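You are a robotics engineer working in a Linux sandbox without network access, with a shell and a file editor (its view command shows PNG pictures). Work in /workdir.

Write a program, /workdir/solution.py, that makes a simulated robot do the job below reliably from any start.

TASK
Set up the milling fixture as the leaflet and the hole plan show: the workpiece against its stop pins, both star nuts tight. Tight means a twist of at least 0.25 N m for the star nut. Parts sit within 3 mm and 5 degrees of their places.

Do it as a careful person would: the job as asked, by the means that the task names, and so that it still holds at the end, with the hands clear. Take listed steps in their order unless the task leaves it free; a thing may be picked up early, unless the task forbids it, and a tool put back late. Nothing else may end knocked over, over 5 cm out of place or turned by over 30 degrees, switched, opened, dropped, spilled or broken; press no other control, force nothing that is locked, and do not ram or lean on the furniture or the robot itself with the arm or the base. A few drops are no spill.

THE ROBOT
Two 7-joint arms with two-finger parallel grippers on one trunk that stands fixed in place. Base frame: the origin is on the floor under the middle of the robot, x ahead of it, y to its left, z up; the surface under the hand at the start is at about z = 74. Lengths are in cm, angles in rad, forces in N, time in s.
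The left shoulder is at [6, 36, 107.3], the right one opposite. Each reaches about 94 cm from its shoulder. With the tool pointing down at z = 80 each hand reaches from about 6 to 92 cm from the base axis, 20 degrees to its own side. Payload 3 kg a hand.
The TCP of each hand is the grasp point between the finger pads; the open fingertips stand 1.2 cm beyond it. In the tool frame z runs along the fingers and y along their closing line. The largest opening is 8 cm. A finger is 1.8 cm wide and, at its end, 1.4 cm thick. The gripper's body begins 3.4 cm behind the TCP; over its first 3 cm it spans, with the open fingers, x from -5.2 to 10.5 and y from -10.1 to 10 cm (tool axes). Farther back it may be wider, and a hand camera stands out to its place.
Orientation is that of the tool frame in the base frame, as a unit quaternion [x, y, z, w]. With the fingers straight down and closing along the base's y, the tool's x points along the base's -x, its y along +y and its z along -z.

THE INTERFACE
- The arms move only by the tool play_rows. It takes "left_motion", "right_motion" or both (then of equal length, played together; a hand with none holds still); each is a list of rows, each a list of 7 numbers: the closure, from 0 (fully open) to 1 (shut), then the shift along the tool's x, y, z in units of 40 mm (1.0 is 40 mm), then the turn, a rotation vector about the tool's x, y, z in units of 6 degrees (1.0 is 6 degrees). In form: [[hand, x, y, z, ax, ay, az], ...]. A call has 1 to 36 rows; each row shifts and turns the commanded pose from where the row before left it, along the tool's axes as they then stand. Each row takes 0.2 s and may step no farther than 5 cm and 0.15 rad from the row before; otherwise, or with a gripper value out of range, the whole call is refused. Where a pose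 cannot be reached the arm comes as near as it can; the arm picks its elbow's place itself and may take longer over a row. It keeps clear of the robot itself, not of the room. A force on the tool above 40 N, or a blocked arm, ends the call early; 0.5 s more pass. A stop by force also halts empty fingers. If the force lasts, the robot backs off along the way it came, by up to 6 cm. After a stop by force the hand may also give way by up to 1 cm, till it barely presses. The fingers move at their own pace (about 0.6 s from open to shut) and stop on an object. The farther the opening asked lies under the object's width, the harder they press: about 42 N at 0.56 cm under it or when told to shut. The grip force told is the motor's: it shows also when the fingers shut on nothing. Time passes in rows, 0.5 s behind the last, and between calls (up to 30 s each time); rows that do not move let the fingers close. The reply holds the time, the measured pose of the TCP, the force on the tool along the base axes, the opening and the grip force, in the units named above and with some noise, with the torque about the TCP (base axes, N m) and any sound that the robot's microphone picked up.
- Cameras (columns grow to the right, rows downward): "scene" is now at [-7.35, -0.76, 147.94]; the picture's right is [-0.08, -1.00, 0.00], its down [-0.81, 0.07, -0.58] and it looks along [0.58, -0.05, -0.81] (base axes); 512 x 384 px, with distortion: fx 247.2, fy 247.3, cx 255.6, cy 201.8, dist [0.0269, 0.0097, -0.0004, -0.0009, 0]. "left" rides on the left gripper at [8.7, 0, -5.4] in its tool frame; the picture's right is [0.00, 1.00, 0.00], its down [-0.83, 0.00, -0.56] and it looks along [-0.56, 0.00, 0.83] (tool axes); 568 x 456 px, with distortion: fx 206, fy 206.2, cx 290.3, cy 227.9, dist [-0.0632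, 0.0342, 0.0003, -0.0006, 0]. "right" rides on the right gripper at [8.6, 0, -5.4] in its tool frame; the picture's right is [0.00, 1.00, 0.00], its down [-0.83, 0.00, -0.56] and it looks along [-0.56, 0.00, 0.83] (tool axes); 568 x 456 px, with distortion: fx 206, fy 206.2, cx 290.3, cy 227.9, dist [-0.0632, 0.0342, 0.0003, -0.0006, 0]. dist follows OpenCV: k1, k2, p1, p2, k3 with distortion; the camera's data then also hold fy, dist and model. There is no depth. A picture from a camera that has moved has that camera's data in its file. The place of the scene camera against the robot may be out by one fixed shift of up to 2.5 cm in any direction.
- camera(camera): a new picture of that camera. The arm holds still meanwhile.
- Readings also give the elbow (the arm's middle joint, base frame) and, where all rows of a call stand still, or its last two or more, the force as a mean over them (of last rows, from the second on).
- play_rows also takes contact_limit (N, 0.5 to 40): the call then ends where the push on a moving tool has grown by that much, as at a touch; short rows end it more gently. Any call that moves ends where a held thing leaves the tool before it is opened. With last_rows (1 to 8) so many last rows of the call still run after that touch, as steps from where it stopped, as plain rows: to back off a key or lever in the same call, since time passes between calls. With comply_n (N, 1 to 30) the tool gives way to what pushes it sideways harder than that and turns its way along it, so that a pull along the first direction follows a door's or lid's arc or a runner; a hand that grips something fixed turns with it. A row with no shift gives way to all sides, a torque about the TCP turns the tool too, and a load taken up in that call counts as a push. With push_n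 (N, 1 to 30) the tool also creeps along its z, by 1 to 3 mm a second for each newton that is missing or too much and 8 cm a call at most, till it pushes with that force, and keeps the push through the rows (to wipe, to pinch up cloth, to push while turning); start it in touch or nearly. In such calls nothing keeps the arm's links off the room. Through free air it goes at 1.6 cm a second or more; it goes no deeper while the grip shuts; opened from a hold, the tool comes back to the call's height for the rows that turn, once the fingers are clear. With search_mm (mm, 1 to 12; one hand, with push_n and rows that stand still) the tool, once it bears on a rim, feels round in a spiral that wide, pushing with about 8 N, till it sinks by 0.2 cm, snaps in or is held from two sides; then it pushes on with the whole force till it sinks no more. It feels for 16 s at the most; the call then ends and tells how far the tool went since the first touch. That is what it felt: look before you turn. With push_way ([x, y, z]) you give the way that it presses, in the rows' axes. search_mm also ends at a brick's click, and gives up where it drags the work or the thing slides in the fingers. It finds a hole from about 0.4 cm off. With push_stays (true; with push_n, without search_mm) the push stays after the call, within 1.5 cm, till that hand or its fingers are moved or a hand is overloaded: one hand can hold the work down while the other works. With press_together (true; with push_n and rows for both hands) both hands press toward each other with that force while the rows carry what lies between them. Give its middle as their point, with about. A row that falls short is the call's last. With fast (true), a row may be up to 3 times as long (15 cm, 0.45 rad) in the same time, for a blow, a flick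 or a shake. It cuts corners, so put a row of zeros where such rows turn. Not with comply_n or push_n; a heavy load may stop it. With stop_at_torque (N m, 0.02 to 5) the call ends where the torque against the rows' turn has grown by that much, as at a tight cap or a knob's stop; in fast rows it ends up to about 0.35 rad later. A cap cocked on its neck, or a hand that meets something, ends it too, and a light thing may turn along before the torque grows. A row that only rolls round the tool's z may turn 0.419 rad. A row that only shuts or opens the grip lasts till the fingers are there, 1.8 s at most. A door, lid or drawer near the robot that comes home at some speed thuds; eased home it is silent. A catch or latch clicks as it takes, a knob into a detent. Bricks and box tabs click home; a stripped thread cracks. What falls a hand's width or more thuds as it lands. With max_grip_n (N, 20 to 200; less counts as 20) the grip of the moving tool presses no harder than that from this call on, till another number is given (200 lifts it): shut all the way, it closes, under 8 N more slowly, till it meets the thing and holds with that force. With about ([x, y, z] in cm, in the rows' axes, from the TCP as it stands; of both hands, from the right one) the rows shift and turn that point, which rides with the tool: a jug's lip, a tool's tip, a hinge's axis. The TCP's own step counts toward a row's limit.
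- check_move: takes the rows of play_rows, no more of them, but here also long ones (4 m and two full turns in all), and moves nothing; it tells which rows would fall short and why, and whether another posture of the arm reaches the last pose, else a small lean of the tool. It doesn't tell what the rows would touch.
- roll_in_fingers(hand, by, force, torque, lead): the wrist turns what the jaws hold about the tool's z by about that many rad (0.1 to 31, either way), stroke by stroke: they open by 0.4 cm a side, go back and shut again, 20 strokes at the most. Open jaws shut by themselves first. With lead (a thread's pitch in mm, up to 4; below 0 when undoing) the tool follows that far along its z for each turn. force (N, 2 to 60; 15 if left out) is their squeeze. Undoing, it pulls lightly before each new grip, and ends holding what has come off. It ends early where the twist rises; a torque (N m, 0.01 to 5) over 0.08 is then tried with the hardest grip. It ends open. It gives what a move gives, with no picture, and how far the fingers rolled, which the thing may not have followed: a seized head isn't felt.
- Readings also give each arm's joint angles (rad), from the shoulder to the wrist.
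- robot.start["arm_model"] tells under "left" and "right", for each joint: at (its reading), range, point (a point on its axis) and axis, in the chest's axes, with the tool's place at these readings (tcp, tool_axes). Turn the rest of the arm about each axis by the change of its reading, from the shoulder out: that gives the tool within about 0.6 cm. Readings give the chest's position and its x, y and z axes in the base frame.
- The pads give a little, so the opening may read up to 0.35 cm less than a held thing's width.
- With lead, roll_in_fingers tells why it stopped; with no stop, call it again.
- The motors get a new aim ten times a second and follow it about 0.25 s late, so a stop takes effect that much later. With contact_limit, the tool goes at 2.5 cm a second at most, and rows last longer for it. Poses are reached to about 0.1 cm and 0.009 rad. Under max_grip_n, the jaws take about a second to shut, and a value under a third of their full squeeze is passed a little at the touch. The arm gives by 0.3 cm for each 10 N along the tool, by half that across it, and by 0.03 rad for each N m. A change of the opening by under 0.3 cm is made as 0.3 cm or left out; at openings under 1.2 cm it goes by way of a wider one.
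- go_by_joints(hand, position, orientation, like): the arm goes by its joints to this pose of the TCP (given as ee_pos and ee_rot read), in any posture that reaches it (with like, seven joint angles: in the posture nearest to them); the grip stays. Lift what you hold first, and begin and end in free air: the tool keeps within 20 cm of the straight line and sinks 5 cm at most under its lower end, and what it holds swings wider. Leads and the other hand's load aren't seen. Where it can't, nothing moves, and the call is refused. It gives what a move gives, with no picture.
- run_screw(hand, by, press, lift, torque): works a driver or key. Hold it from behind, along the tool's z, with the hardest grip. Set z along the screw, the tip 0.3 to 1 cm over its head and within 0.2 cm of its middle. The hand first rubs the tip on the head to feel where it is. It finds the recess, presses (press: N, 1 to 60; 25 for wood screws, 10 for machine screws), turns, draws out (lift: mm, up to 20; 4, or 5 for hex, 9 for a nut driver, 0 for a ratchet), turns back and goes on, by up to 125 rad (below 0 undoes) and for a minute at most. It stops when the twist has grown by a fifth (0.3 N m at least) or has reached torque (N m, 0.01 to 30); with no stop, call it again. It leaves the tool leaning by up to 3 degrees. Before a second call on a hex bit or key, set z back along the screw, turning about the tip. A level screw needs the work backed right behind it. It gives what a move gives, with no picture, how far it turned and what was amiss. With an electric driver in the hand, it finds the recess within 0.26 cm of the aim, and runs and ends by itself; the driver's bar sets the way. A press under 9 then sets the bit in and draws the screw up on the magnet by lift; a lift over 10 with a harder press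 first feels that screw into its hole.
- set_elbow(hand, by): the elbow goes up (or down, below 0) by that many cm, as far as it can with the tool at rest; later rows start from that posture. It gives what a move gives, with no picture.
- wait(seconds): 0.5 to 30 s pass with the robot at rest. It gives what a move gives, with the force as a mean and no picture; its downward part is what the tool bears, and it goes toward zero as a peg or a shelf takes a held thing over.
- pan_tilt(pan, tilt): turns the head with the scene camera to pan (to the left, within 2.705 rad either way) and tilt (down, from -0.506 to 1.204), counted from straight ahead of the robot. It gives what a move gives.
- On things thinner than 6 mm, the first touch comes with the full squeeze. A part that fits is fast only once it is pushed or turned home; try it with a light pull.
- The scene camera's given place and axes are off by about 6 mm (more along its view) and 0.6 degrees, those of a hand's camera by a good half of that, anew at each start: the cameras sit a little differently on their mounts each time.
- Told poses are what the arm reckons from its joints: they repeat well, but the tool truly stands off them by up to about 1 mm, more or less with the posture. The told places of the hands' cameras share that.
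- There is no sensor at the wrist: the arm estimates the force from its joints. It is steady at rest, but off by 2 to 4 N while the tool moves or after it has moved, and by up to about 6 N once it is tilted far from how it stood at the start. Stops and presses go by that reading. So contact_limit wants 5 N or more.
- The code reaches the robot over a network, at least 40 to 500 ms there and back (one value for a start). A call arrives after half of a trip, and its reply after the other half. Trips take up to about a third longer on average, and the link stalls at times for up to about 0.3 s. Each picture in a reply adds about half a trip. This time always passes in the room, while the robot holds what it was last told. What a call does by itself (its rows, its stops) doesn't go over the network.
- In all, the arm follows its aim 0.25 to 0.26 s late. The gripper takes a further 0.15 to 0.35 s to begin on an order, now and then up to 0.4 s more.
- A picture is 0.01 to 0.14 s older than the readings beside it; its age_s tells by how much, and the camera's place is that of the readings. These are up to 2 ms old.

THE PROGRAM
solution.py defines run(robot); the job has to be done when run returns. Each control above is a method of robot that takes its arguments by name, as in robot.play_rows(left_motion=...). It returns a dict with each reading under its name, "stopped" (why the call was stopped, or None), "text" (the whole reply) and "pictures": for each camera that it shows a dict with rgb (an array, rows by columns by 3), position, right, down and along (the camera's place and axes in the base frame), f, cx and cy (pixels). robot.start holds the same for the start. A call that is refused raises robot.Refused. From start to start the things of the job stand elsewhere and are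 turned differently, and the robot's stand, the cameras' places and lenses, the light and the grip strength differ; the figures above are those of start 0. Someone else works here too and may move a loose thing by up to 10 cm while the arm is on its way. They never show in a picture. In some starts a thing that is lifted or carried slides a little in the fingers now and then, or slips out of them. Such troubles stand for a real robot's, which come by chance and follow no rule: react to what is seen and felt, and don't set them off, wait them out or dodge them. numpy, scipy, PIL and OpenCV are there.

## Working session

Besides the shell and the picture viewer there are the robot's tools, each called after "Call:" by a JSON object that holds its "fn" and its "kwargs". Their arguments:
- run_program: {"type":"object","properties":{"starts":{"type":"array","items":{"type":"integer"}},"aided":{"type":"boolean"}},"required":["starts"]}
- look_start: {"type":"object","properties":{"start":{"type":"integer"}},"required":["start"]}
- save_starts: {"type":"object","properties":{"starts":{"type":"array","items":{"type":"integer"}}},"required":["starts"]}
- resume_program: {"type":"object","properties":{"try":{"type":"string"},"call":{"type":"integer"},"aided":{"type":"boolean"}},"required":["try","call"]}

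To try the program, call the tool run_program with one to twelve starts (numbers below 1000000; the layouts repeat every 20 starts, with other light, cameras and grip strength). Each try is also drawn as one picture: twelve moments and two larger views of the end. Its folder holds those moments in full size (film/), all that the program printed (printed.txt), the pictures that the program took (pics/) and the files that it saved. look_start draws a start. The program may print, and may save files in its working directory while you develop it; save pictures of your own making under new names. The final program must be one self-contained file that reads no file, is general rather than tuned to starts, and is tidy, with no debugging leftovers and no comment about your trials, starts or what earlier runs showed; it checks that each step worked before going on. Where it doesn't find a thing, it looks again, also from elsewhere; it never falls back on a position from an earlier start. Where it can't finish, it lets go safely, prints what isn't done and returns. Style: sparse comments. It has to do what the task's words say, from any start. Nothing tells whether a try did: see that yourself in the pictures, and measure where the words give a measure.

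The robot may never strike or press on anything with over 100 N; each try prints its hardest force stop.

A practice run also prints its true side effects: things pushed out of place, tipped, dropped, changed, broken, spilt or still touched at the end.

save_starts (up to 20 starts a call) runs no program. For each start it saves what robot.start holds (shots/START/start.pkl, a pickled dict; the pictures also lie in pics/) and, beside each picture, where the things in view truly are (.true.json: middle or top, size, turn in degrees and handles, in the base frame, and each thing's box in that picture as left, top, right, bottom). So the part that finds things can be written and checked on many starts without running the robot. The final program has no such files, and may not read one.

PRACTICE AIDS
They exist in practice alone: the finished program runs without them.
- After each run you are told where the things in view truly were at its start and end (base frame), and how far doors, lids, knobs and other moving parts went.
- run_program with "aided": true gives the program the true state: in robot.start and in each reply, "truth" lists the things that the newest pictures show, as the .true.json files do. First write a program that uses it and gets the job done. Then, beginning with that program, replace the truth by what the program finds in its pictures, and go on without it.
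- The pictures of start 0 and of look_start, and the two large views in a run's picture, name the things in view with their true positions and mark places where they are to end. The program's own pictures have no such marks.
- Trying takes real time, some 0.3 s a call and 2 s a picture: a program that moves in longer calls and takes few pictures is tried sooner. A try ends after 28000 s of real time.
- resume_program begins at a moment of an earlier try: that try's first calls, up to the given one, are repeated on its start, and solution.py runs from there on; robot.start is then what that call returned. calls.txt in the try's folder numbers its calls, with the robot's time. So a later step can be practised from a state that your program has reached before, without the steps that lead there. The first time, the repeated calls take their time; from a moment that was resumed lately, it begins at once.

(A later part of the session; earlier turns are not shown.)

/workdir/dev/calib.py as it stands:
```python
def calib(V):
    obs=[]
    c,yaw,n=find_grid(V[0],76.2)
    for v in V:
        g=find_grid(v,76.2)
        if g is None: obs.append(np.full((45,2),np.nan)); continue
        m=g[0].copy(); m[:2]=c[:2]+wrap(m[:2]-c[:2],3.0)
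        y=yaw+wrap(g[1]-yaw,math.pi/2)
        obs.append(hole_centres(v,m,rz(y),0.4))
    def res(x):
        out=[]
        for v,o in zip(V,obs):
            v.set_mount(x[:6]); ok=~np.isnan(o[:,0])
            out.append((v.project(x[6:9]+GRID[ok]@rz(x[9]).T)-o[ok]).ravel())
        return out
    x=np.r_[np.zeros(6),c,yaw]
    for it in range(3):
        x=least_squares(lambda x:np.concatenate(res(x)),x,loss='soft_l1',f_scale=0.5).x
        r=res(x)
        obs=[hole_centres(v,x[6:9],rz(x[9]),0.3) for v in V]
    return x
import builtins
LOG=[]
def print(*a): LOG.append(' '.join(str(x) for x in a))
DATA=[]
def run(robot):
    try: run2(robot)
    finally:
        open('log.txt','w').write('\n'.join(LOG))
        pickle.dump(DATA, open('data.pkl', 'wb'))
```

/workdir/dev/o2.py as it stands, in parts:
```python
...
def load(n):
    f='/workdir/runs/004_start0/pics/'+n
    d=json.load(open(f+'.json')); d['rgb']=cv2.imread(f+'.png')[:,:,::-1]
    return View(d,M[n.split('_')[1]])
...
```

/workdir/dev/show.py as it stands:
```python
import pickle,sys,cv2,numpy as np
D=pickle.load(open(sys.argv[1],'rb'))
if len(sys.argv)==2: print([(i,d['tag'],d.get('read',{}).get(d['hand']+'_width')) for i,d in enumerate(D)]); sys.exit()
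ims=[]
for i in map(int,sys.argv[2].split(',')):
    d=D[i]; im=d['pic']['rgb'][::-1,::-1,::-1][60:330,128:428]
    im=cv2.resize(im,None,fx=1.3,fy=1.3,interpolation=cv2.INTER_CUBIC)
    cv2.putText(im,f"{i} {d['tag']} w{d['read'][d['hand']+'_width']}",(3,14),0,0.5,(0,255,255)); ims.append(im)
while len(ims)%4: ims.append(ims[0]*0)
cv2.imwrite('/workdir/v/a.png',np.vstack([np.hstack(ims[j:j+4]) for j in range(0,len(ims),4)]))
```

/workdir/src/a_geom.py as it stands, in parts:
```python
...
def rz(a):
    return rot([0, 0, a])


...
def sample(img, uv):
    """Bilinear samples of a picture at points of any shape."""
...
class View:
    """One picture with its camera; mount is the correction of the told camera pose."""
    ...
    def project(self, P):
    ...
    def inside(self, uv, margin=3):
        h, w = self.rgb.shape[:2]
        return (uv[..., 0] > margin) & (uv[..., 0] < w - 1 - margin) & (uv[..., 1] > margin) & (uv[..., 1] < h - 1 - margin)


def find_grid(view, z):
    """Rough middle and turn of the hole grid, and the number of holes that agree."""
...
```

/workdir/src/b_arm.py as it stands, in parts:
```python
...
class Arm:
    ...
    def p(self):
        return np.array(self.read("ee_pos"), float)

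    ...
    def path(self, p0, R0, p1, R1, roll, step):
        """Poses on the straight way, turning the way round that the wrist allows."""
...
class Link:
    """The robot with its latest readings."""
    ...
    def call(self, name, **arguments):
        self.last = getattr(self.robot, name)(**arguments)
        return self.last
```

View /workdir/v/a.png

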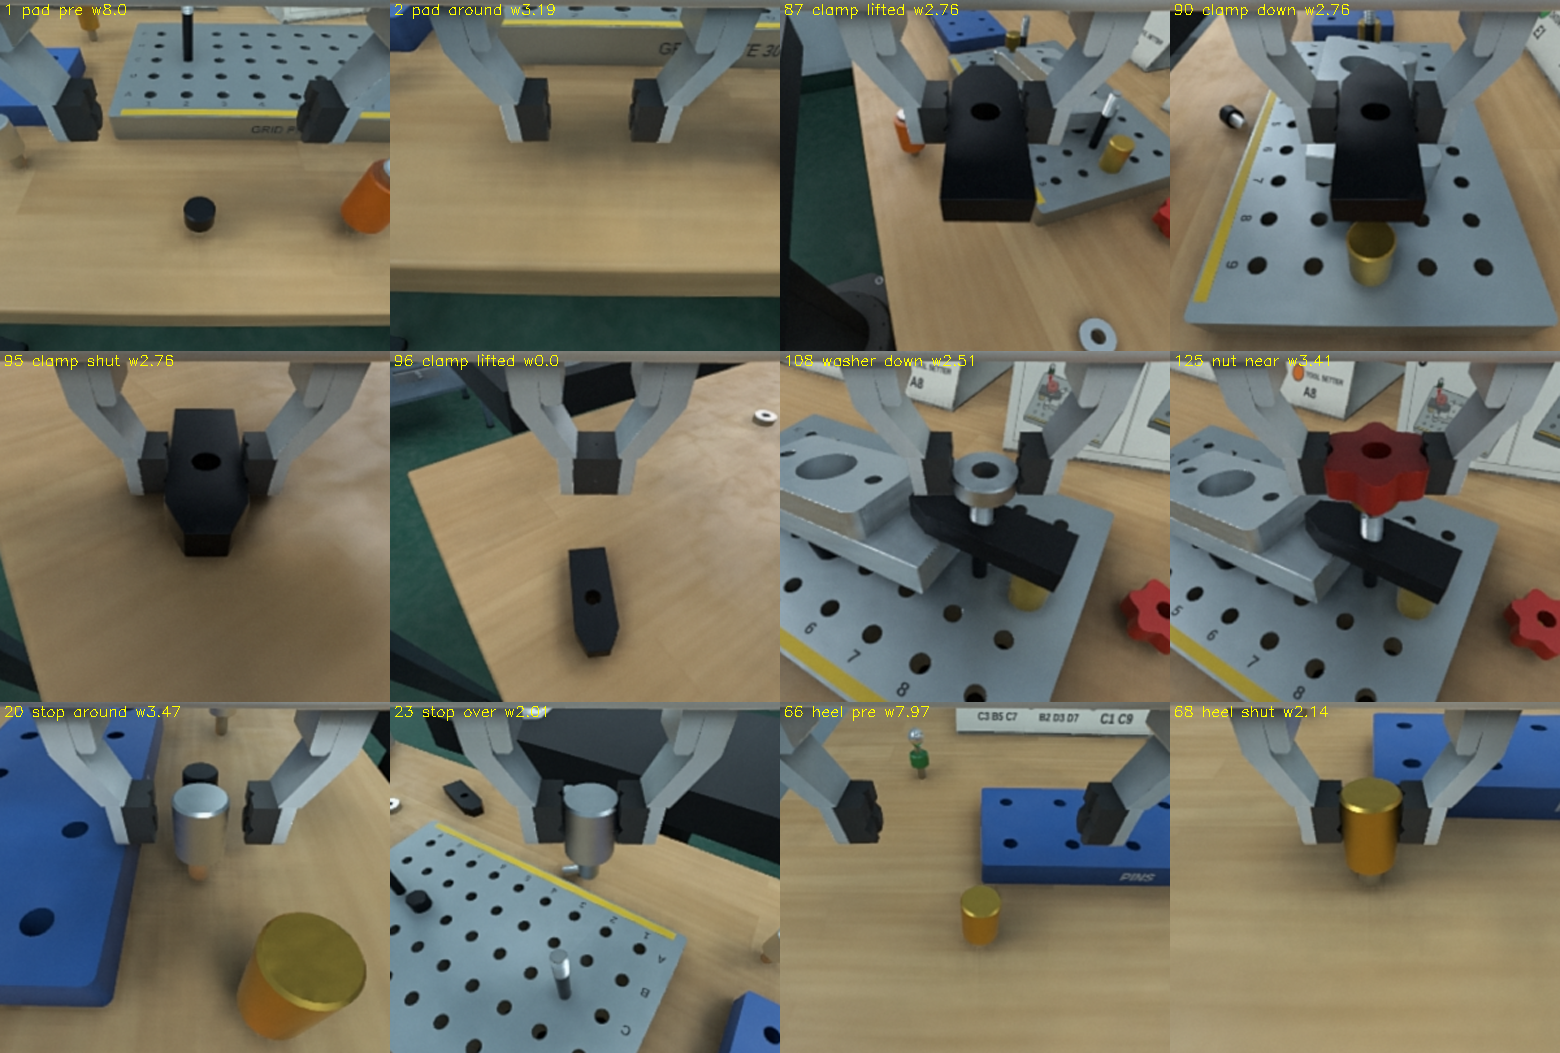

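```bash
cd /workdir
cat > dev/t4.py <<'EOF'
import sys,pickle,json; sys.path.insert(0,'/workdir/src')
from a_geom import *
import matplotlib
EOF
python3 -c "import matplotlib" 2>&1 | tail -1
cat > dev/t4.py <<'EOF'
import sys,pickle,json; sys.path.insert(0,'/workdir/src')
from a_geom import *
np.set_printoptions(suppress=True,precision=2,linewidth=160)
S={}
W=[]
for i in range(20):
    d=pickle.load(open(f'/workdir/shots/{i}/start.pkl','rb'))
    for c in ('left','right'):
        v=View(d['pictures'][c]); g=find_grid(View(d['pictures']['scene']),76)[0]
        x,y=np.meshgrid(np.arange(-18,14,.5),np.arange(-45,50,.5)); P=np.stack([x+g[0],y+g[1],0*x+74],-1); uv=v.project(P)
        ok=v.inside(uv)&(uv[...,1]<270)
        s=sample(v.log,uv)[ok]; s=s[s[:,0]-s[:,2]>0.2]
        w=np.median(s,0); W.append([w.mean(),w[0]-w[1],w[2]-w[1]])
        f=lambda q:[q.mean(),q[0]-q[1],q[2]-q[1]]
        for q in s[::50]: S.setdefault('wood',[]).append(f(q-w))
        for t in json.load(open(f'/workdir/shots/{i}/pics/000_{c}.true.json'))['things']:
            if 'box' not in t or t['tilt']: continue
            b=t['box']
            if min(b)<0 or b[2]>567 or b[3]>275: continue
            n=t['name']; p=np.array([*t['centre'][:2],t['foot_top_z'][1]])
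            if n in('tool setter','datum ball'): continue
            if n in ('thick washer','star nut'): p[0]+=0.9
            if n[:3] in('str','alu'): p+=rz(math.radians(t['yaw']))@[2.3,0,0]
            S.setdefault(n,[]).append(f(sample(v.log,v.project(p[None]))[0]-w))
print('wood abs',np.percentile(W,[0,10,50,90,100],axis=0).T)
for k,v in S.items(): print(k,len(v),'\n',np.percentile(v,[1,10,25,50,75,90,99],axis=0).T)
EOF
python3 dev/t4.py; python3 -c "
import cv2,numpy as np
ims=[cv2.imread(f'/workdir/shots/{i}/pics/000_{c}.png')[::-1,::-1][130:] for i,c in ((11,'left'),(15,'right'),(4,'left'),(4,'right'),(9,'left'),(7,'right'),(16,'left'),(12,'left'),(18,'left'))]
cv2.imwrite('/workdir/v/a.png',np.vstack([np.hstack(ims[j*3:j*3+3]) for j in range(3)]))"
```

```text
ModuleNotFoundError: No module named 'matplotlib'
wood abs [[ 4.24  4.66  4.87  5.02  5.1 ]
 [ 0.05  0.07  0.11  0.14  0.19]
 [-0.35 -0.3  -0.27 -0.24 -0.22]]
wood 3416 
 [[-0.56 -0.24 -0.1  -0.    0.08  0.14  0.25]
 [-0.08 -0.03 -0.01 -0.    0.01  0.02  0.72]
 [-0.44 -0.02 -0.01  0.01  0.03  0.05  0.18]]
rest pad 58 
 [[-1.45 -1.3  -1.18 -0.98 -0.8  -0.68 -0.14]
 [-0.34 -0.3  -0.29 -0.27 -0.19 -0.07 -0.01]
 [ 0.02  0.09  0.26  0.37  0.4   0.42  0.43]]
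stop pin 60 
 [[-0.12  0.06  0.16  0.26  0.44  0.59  0.87]
 [-0.33 -0.31 -0.29 -0.26 -0.24 -0.19 -0.08]
 [ 0.16  0.27  0.31  0.34  0.36  0.37  0.4 ]]
heel post 41 
 [[-0.67 -0.27 -0.21 -0.11  0.08  0.25  0.43]
 [-0.08 -0.04 -0.03 -0.02 -0.01 -0.01  0.14]
 [-0.75 -0.48 -0.46 -0.44 -0.39 -0.34 -0.13]]
strap clamp 28 
 [[-1.32 -1.27 -1.15 -1.08 -0.92 -0.79 -0.01]
 [-0.37 -0.34 -0.31 -0.29 -0.27 -0.22 -0.06]
 [ 0.09  0.3   0.37  0.39  0.41  0.44  0.46]]
thick washer 30 
 [[-0.22 -0.1   0.02  0.13  0.31  0.39  0.49]
 [-0.28 -0.24 -0.22 -0.16 -0.09 -0.04  0.01]
 [ 0.    0.05  0.11  0.23  0.3   0.33  0.36]]
star nut 21 
 [[-1.27 -0.81 -0.46 -0.38 -0.29 -0.19  0.04]
 [ 0.08  0.45  0.69  0.77  0.84  0.89  1.08]
 [ 0.03  0.08  0.17  0.23  0.27  0.28  0.29]]
aluminium workpiece 5 
 [[-0.06  0.15  0.5   0.53  0.57  0.58  0.59]
 [-0.29 -0.29 -0.28 -0.27 -0.27 -0.21 -0.17]
 [ 0.29  0.31  0.33  0.34  0.35  0.35  0.36]]
```

View /workdir/v/a.png

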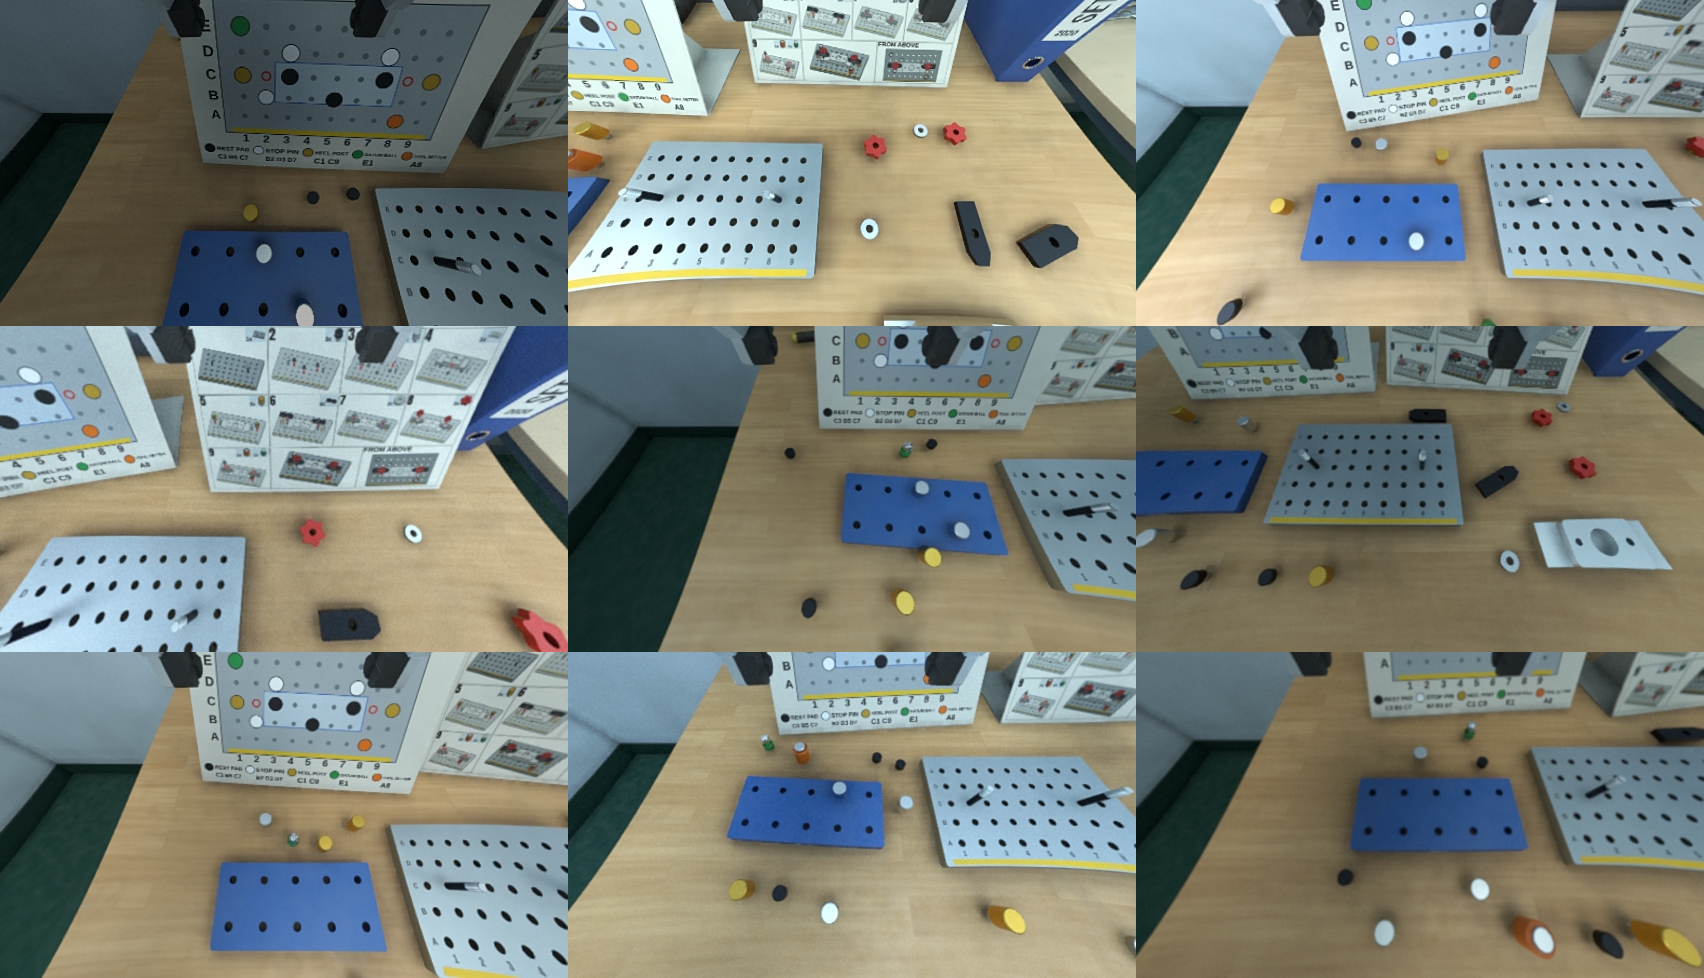

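```bash
cd /workdir
cat > dev/e7.py <<'EOF'
import pickle
def run2(robot):
    link = Link(robot)
    def tell(tag):
        L = link.last; h = 'right'
        print(tag, L['time'], L[h + '_ee_pos'], L[h + '_ee_rot'], L[h + '_wrist_force'], L[h + '_torque'], L[h + '_width'], L[h + '_grip_force'], (L['stopped'] or ''), [k + ':' + str(v) for k, v in L.items() if k not in base and 'joints allow' not in k and 'mean' not in k])
        r = robot.camera(camera='right')
        print('    ', [(t['name'], t['centre'], t['yaw'], t['tilt']) for t in r['truth'] if np.hypot(t['centre'][0] - 50.5, t['centre'][1] + 9) < 1])
    print(list(robot.start))
    link.call('wait', seconds=0.5); base = set(link.last)
    tell('start')
    link.call('play_rows', right_motion=[[1, 0, 0, 0, 0, 0, 0]] * 3, push_n=6, search_mm=3); tell('search')
    for by, kw in ((2, {}), (6.3, {}), (31, {}), (31, dict(torque=0.5)), (31, dict(torque=0.5)), (3, dict(torque=0.5))):
        link.call('roll_in_fingers', hand='right', by=by, lead=1.25, **kw); tell(f'roll {by}')
EOF
cat src/a_geom.py src/b_arm.py dev/calib.py dev/e7.py > solution.py
```

```text
(no output)
```

Call:
{"fn": "resume_program", "kwargs": {"try": "runs/008_start0", "call": 327, "aided": true}}

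```text
start 0: the program ran to its end; ended at 575 s after 16 calls; force stops 0; side effects: none; picture: runs/009_start0/film.png
truly, at the start (base frame, cm): rest pad middle [53.0, 47.6, 75.3], turned 109.0 degrees; rest pad middle [40.3, 33.2, 75.3], turned 42.0 degrees; rest pad middle [32.6, 8.0, 75.3], turned 59.0 degrees; stop pin middle [40.3, 37.5, 75.9], turned 131.0 degrees; stop pin middle [38.5, 21.7, 75.9], turned -106.0 degrees; stop pin middle [58.7, 35.9, 75.9], turned 123.0 degrees; heel post middle [38.1, 44.0, 76.3], turned -127.0 degrees; heel post middle [60.2, 20.9, 76.3], turned -61.0 degrees; datum ball middle [59.2, 50.4, 76.5], turned 28.0 degrees; tool setter middle [33.0, -1.9, 76.7], turned 83.0 degrees; aluminium workpiece middle [36.4, -39.8, 75.7], turned 33.0 degrees; strap clamp middle [35.0, -17.5, 74.6], turned -109.0 degrees; thick washer middle [41.2, -25.0, 74.4], turned 141.0 degrees; strap clamp middle [50.1, -56.9, 74.6], turned 147.0 degrees; thick washer middle [58.1, -24.4, 74.4], turned -171.0 degrees; star nut middle [53.2, -19.2, 75.1], turned -93.0 degrees
truly, at the end (base frame, cm): rest pad middle [50.5, -6.0, 76.0], turned 161.0 degrees; rest pad middle [47.5, 0.0, 76.0], turned -3.0 degrees; rest pad middle [38.7, 2.4, 74.9], turned 48.0 degrees; stop pin middle [47.5, 9.0, 76.7], turned 70.0 degrees; stop pin middle [53.5, 6.0, 76.7], turned -107.0 degrees; stop pin middle [53.6, -6.0, 76.7], turned 117.0 degrees; heel post middle [50.5, 12.0, 77.0], turned 143.0 degrees; heel post middle [50.5, -12.0, 77.0], turned -151.0 degrees; datum ball middle [59.2, 50.4, 76.5], turned 28.0 degrees; tool setter middle [33.0, -1.9, 76.7], turned 83.0 degrees; aluminium workpiece middle [49.8, 0.2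, 78.9], turned 91.0 degrees; strap clamp middle [50.5, -9.3, 80.0], turned -90.0 degrees; thick washer middle [54.3, -9.0, 76.6], turned 70.0 degrees; strap clamp middle [50.5, -57.1, 74.6], turned 153.0 degrees; thick washer middle [50.9, 9.1, 82.1], turned 157.0 degrees; star nut middle [53.2, -19.2, 75.1], turned -93.0 degrees
```

```bash
cd /workdir; cat runs/009*/log.txt | cut -c1-600
```

```text
['stopped', 'text', 'time', 'left_ee_pos', 'left_ee_rot', 'left_wrist_force', 'left_torque', 'left_width', 'left_grip_force', 'left_joint angles', 'left_elbow', 'right_ee_pos', 'right_ee_rot', 'right_wrist_force', 'right_torque', 'right_width', 'right_grip_force', 'right_joint angles', 'right_elbow', "right joints allow a turn about the tool's z of", 'chest position', 'chest axes', 'head pan, tilt', 'stopped in row 5 (right hand)', 'truth', 'pictures', 'arm_model']
start 359.5 [50.48, -9.02, 83.93] [-0.25, 0.968, 0.001, 0.0] [-2.9, 0.7, 2.9] [-0.22, -0.1, 0.11] 3.41 42.1  []
     [('strap clamp', [50.5, -9.3, 80.1], -90.0, 8)]
search 372.3 [50.52, -9.02, 83.94] [-0.254, 0.967, 0.001, -0.003] [0.0, 0.4, 0.2] [-0.25, -0.13, 0.1] 3.41 42.4 stopped in row 3 (right hand): it sank and bears again, or is held from two sides; the commanded pose is now the measured one ['the right tool went since the first touch:[0.04, 0.01, 0.01]', 'stopped in row 3 (right hand):it sank and bears again, or is held from two sides; the commanded pose is now the measured one']
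     [('strap clamp', [50.5, -9.3, 80.1], -90.0, 8)]
roll 2 380.1 [50.46, -9.0, 83.89] [0.677, 0.736, -0.004, -0.003] [-0.2, 0.3, 0.2] [-0.07, -0.15, 0.06] 5.24 0.0  ['fingers rolled:2.007', 'strokes:2']
     [('strap clamp', [50.5, -9.3, 80.1], -90.0, 8)]
roll 6.3 412.3 [50.5, -8.99, 83.78] [0.684, 0.73, -0.001, -0.001] [-0.2, 0.3, 0.1] [-0.07, -0.05, 0.06] 5.36 0.1  ['fingers rolled:6.301', 'strokes:3']
     [('strap clamp', [50.5, -9.3, 80.0], -90.0, 8)]
roll 31 481.8 [50.53, -8.98, 83.52] [0.801, 0.599, 0.001, 0.0] [1.3, -0.3, -0.6] [-0.12, 0.01, 0.11] 5.24 0.1  ['fingers rolled:16.057', 'strokes:6']
     [('strap clamp', [50.5, -9.3, 80.0], -90.0, 8)]
roll 31 546.4 [50.51, -9.04, 83.41] [0.356, 0.935, -0.001, -0.003] [0.9, 0.7, 0.9] [-0.21, 0.12, -0.06] 5.27 0.0 the twist at the wrist rose to the torque asked for ['fingers rolled:11.711', 'strokes:6']
     [('strap clamp', [50.5, -9.3, 80.0], -90.0, 8)]
roll 31 560.9 [50.42, -8.97, 83.41] [0.357, 0.934, -0.001, -0.004] [0.9, 2.1, -1.1] [-0.29, 0.09, -0.02] 5.27 0.0 the twist at the wrist rose to the torque asked for ['fingers rolled:0.017', 'strokes:2']
     [('strap clamp', [50.5, -9.3, 80.0], -90.0, 8)]
roll 3 574.8 [50.38, -8.93, 83.4] [0.359, 0.933, 0.0, -0.005] [1.4, 0.8, -0.7] [-0.16, 0.33, -0.01] 5.36 0.1 the twist at the wrist rose to the torque asked for ['fingers rolled:0.017', 'strokes:2']
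     [('strap clamp', [50.5, -9.3, 80.0], -90.0, 8)]
```

```bash
cd /workdir; ls; cat src/a_geom.py; cat src/b_arm.py
```

```text
dev
pics
runs
shots
solution.py
src
start0
v
import math

import cv2
import numpy as np
from scipy import ndimage
from scipy.optimize import least_squares
from scipy.spatial import cKDTree
from scipy.spatial.transform import Rotation

DOWN = np.diag([-1.0, 1.0, -1.0])
UP = np.array([0.0, 0.0, 1.0])
PITCH = 3.0
HOLE_R = 0.52
GRID = np.array([[(c - 4) * PITCH, (r - 2) * PITCH, 0.0] for r in range(5) for c in range(9)])


def rot(v):
    return Rotation.from_rotvec(np.asarray(v, float)).as_matrix()


def rotvec(R):
    return Rotation.from_matrix(R).as_rotvec()


def rz(a):
    return rot([0, 0, a])


def ry(a):
    return rot([0, a, 0])


def unit(v):
    return v / np.maximum(np.linalg.norm(v, axis=-1, keepdims=True), 1e-9)


def wrap(a, period=2 * math.pi):
    return (a + period / 2) % period - period / 2


def tool_frame(yaw, lean=0.0):
    """Fingers down; a positive lean lifts the camera's side."""
    return rz(yaw) @ ry(lean) @ DOWN


def sample(img, uv):
    """Bilinear samples of a picture at points of any shape."""
    flat = np.asarray(uv, np.float32).reshape(-1, 2)
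    pad = -len(flat) % 256
    grid = np.vstack([flat, np.zeros((pad, 2), np.float32)]).reshape(-1, 256, 2)
    out = cv2.remap(img, grid[..., 0], grid[..., 1], cv2.INTER_LINEAR, borderMode=cv2.BORDER_REPLICATE)
    return out.reshape(-1, *img.shape[2:])[:len(flat)].reshape(uv.shape[:-1] + img.shape[2:])


class View:
    """One picture with its camera; mount is the correction of the told camera pose."""

    def __init__(self, pic, mount=None):
        self.rgb = np.ascontiguousarray(pic["rgb"])
        self.log = np.log(self.rgb.astype(np.float32) + 8)
        self.told_p = np.array(pic["position"], float)
        self.told_R = Rotation.from_matrix(np.array([pic["right"], pic["down"], pic["along"]], float).T).as_matrix()
        self.K = np.array([[pic["f"], 0, pic["cx"]], [0, pic.get("fy", pic["f"]), pic["cy"]], [0, 0, 1.0]])
        self.dist = np.array(pic.get("dist", np.zeros(5)), float)
        self.set_mount(np.zeros(6) if mount is None else mount)

    def set_mount(self, mount):
        self.p = self.told_p + self.told_R @ mount[:3]
        self.R = self.told_R @ rot(mount[3:6])

    def project(self, P):
        q = (np.asarray(P, float) - self.p) @ self.R
        z = np.maximum(q[..., 2], 0.3)
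        x, y = q[..., 0] / z, q[..., 1] / z
        r = np.minimum(x * x + y * y, 9.0)
        k1, k2, p1, p2, k3 = self.dist
        g = 1 + r * (k1 + r * (k2 + r * k3))
        u = x * g + 2 * p1 * x * y + p2 * (r + 2 * x * x)
        v = y * g + 2 * p2 * x * y + p1 * (r + 2 * y * y)
        return np.stack([self.K[0, 0] * u + self.K[0, 2], self.K[1, 1] * v + self.K[1, 2]], -1)

    def ray(self, uv):
        uv = np.asarray(uv, float)
        n = cv2.undistortPointsIter(uv.reshape(-1, 1, 2), self.K, self.dist, None, None, (3, 30, 1e-8)).reshape(uv.shape)
        return unit(np.concatenate([n, np.ones(n.shape[:-1] + (1,))], -1) @ self.R.T)

    def hit(self, uv, z):
        d = self.ray(uv)
        return self.p + d * ((z - self.p[2]) / np.minimum(d[..., 2], -1e-3))[..., None]

    def inside(self, uv, margin=3):
        h, w = self.rgb.shape[:2]
        return (uv[..., 0] > margin) & (uv[..., 0] < w - 1 - margin) & (uv[..., 1] > margin) & (uv[..., 1] < h - 1 - margin)


def find_grid(view, z):
    """Rough middle and turn of the hole grid, and the number of holes that agree."""
    res = 6.0
    x, y = np.meshgrid(np.arange(20, 95, 1 / res), np.arange(-45, 45, 1 / res), indexing="ij")
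    P = np.stack([x, y, np.full_like(x, z)], -1)
    uv = view.project(P)
    flat = sample(view.log, uv)
    grey = flat.mean(-1)
    dark = cv2.morphologyEx(grey, cv2.MORPH_CLOSE, cv2.getStructuringElement(cv2.MORPH_ELLIPSE, (11, 11))) - grey
    dark = cv2.GaussianBlur(dark, (0, 0), 1.5) * view.inside(uv)
    pts = P[(dark == ndimage.maximum_filter(dark, 9)) & (dark > 0.2)][:, :2]
    if len(pts) < 20:
        return None
    tree = cKDTree(pts)
    best = (0, None)
    for i, j in tree.query_pairs(1.1 * PITCH):
        d = pts[j] - pts[i]
        if np.hypot(*d) < 0.9 * PITCH:
            continue
        yaw = wrap(math.atan2(d[1], d[0]), math.pi / 2)
        q = (pts - pts[i]) @ rz(yaw)[:2, :2] / PITCH
        k = np.round(q)
        A = np.c_[k, np.ones(len(k))]
        on = (np.abs(q - k).max(1) < 0.2) & (np.abs(k).max(1) <= 2)
        if on.sum() < 12:
            continue
        for _ in range(3):
            M = np.linalg.lstsq(A[on], pts[on], rcond=None)[0]
            on = (np.linalg.norm(A @ M - pts, axis=1) < 0.45) & (np.abs(k).max(1) <= 8)
        votes = np.zeros((17, 17))
        votes[k[on, 0].astype(int) + 8, k[on, 1].astype(int) + 8] = 1
        for shape, along in (((5, 9), 1), ((9, 5), 0)):
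            total = ndimage.uniform_filter(votes, shape, mode="constant") * 45
            a, b = np.unravel_index(total.argmax(), total.shape)
            if total[a, b] > best[0] + 0.5:
                best = (total[a, b], np.array([a - 8, b - 8, 1]) @ M, math.atan2(M[along, 1], M[along, 0]))
    if best[0] < 30:
        return None
    count, middle, yaw = best
    middle = np.array([*middle, z])
    stripe = np.array([[u, -8.35, 0] for u in range(-12, 13, 2)])
    yellow = [np.median(sample(view.log, view.project(middle + stripe @ rz(a).T)) @ [0.5, 0.5, -1]) for a in (yaw, yaw + math.pi)]
    return middle, wrap(yaw + math.pi * (yellow[1] > yellow[0])), count


def hole_centres(view, middle, R, reach):
    """Pixels of the holes' centres, from circles fitted to their rims; nan where a rim is not clean."""
    a = np.linspace(0, 2 * math.pi, 32, endpoint=False)
    spokes = np.stack([np.cos(a), np.sin(a), 0 * a], -1)
    grey = view.log.mean(-1)
    lin = np.exp(grey)
    centre = GRID.copy()
    A = np.c_[spokes[:, :2], np.ones(len(a))]
    for span in (reach, 0.25, 0.2):
        r = np.linspace(max(HOLE_R - span, 0.05), HOLE_R + span, 31)
        uv = view.project(middle + (centre[:, None, None] + spokes[None, :, None] * r[:, None]) @ R.T)
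        profile = sample(lin, uv)
        rise = np.maximum(np.diff(profile, axis=-1), 0) ** 2 + 1e-6
        edge = (rise * (r[1:] + r[:-1]) / 2).sum(-1) / rise.sum(-1)
        step = np.log(profile[..., -3:].mean(-1) / profile[..., :3].mean(-1))
        fit = edge @ np.linalg.pinv(A).T
        centre[:, :2] += fit[:, :2]
    rough = (edge - fit @ A.T).std(1)
    good = (rough < 0.035) & (step.min(1) > 0.15) & (np.abs(fit[:, 2] - HOLE_R) < 0.1) & view.inside(uv).all((1, 2))
    out = view.project(middle + centre @ R.T)
    out[~good] = np.nan
    return out


class Trouble(Exception):
    pass


class Arm:
    """One arm: its readings, its commanded pose and its moves."""

    def __init__(self, link, side):
        self.link, self.side = link, side
        self.sign = 1 if side == "left" else -1
        model = link.robot.start["arm_model"][side]
        self.shoulder = np.array(link.last["chest position"]) + model["point"][0]
        self.roll_range = model["range"][6]
        self.closure = 0.0
        self.mount = np.zeros(6)
        self.resync()

    def read(self, name):
        return self.link.last[f"{self.side}_{name}"]

    @property
    def p(self):
        return np.array(self.read("ee_pos"), float)

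    @property
    def R(self):
        return Rotation.from_quat(self.read("ee_rot")).as_matrix()

    @property
    def force(self):
        return np.array(self.read("wrist_force"), float)

    def resync(self):
        self.aim_p, self.aim_R = self.p, self.R

    def posture(self, p, R):
        """Shoulder to wrist distance, wrist bend and wrist roll of the elbow-up posture."""
        z = R[:, 2]
        out = p - 20.7 * z - self.shoulder
        fore = unit(out * [1, 1, 0])
        for _ in range(4):
            n = unit(fore - z * (fore @ z))
            wrist = out - 8.8 * n
            d = np.linalg.norm(wrist)
            e = wrist / d
            drop = math.acos(np.clip((d * d + 39.28 ** 2 - 32.66 ** 2) / (2 * d * 39.28), -1, 1)) + 0.21
            fore = e * math.cos(drop) - unit(UP - e * e[2]) * math.sin(drop)
        roll = self.sign * math.atan2(-n @ R[:, 1], -n @ R[:, 0])
        middle = sum(self.roll_range) / 2
        return d, math.acos(np.clip(fore @ z, -1, 1)), middle + wrap(roll - middle)

    def slack(self, p, R):
        """How comfortably a pose is reached; below zero it is not."""
        d, bend, roll = self.posture(p, R)
        return min((70.3 - d) / 10, (d - 24) / 10, bend + 0.2, roll - self.roll_range[0] - 0.2, self.roll_range[1] - roll - 0.2)

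    def path(self, p0, R0, p1, R1, roll, step):
        """Poses on the straight way, turning the way round that the wrist allows."""
        axis = np.cross(R0[:, 2], R1[:, 2])
        swing = unit(axis) * math.atan2(np.linalg.norm(axis), R0[:, 2] @ R1[:, 2])
        rest = R0.T @ rot(swing).T @ R1
        twist = math.atan2(rest[1, 0], rest[0, 0])

        def poses(turn, n):
            return [(p0 + (p1 - p0) * s, rot(swing * s) @ R0 @ rz(turn * s)) for s in np.arange(1, n + 1) / n]

        rolls = np.unwrap([roll, self.posture(p0, R0)[2]] + [self.posture(*q)[2] for q in poses(twist, 5)])
        end = roll + rolls[-1] - rolls[1]
        laps = round((sum(self.roll_range) / 2 - end) / (2 * math.pi)) if abs(twist) > 0.25 else 0
        twist -= self.sign * laps * 2 * math.pi
        n = math.ceil(max(np.linalg.norm(p1 - p0) / step, math.hypot(twist, np.linalg.norm(swing)) / 0.135, 1))
        return poses(twist, n), end + laps * 2 * math.pi

    def play(self, poses, **options):
        """Runs the commanded pose through these poses; False if the move was stopped or fell short."""
        for i in range(0, len(poses), 36):
            rows, start = [], self.aim_p
            for p, R in poses[i:i + 36]:
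                shift, turn = self.aim_R.T @ (p - self.aim_p) / 4, rotvec(self.aim_R.T @ R) / math.radians(6)
                rows.append([float(v) for v in (self.closure, *shift, *turn)])
                self.aim_p, self.aim_R = p, R
            reply = self.link.call("play_rows", **{self.side + "_motion": rows}, **options)
            short = any("out of reach" in key for key in reply)
            if short or set(options) - {"contact_limit", "max_grip_n"}:
                self.resync()
            elif reply["stopped"]:
                way = unit(self.aim_p - start)
                self.aim_p = self.aim_p + way * ((self.p - self.aim_p) @ way)
                if np.linalg.norm(self.aim_p - self.p) > 0.25 or np.linalg.norm(rotvec(self.aim_R.T @ self.R)) > 0.02:
                    self.resync()
            elif not options and np.linalg.norm(self.force) < 5:
                self.aim_p = self.aim_p + 0.3 * (self.p - self.aim_p)
                self.aim_R = self.aim_R @ rot(0.3 * rotvec(self.aim_R.T @ self.R))
            if short or reply["stopped"]:
                return False
        return True

    def move(self, *stops, step=4.0, **options):
        """Moves in straight lines through stops of (position, orientation)."""
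        poses, (p0, R0), roll = [], (self.aim_p, self.aim_R), self.read("joint angles")[6]
        for p1, R1 in stops:
            leg, roll = self.path(p0, R0, np.array(p1, float), R1, roll, step)
            poses += leg
            p0, R0 = poses[-1]
        return self.play(poses, **options)

    def shift(self, by, **options):
        return self.move((self.aim_p + by, self.aim_R), **options)

    def feel(self, by, limit=6.0, step=0.25):
        """A slow shift that ends at a touch; True if it touched."""
        return not self.shift(by, step=step, contact_limit=limit)

    def trim(self, p, tolerance=0.05):
        """Works off the joints' friction error in free air."""
        for _ in range(4):
            error = p - self.p
            if np.linalg.norm(error[:2]) < tolerance and abs(error[2]) < 2 * tolerance or np.linalg.norm(error) > 0.6:
                return
            self.shift(0.7 * error, contact_limit=8.0)

    def open_to(self, width, **options):
        self.closure = float(np.clip(1 - width / 8, 0, 1))
        self.play([(self.aim_p, self.aim_R)], **options)

    def look(self):
        view = View(self.link.robot.camera(camera=self.side)["pictures"][self.side], self.mount)
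        view.tool = self.p, self.R
        view.width = self.read("width")
        return view


class Link:
    """The robot with its latest readings."""

    def __init__(self, robot):
        self.robot, self.last = robot, robot.start

    def call(self, name, **arguments):
        self.last = getattr(self.robot, name)(**arguments)
        return self.last
```

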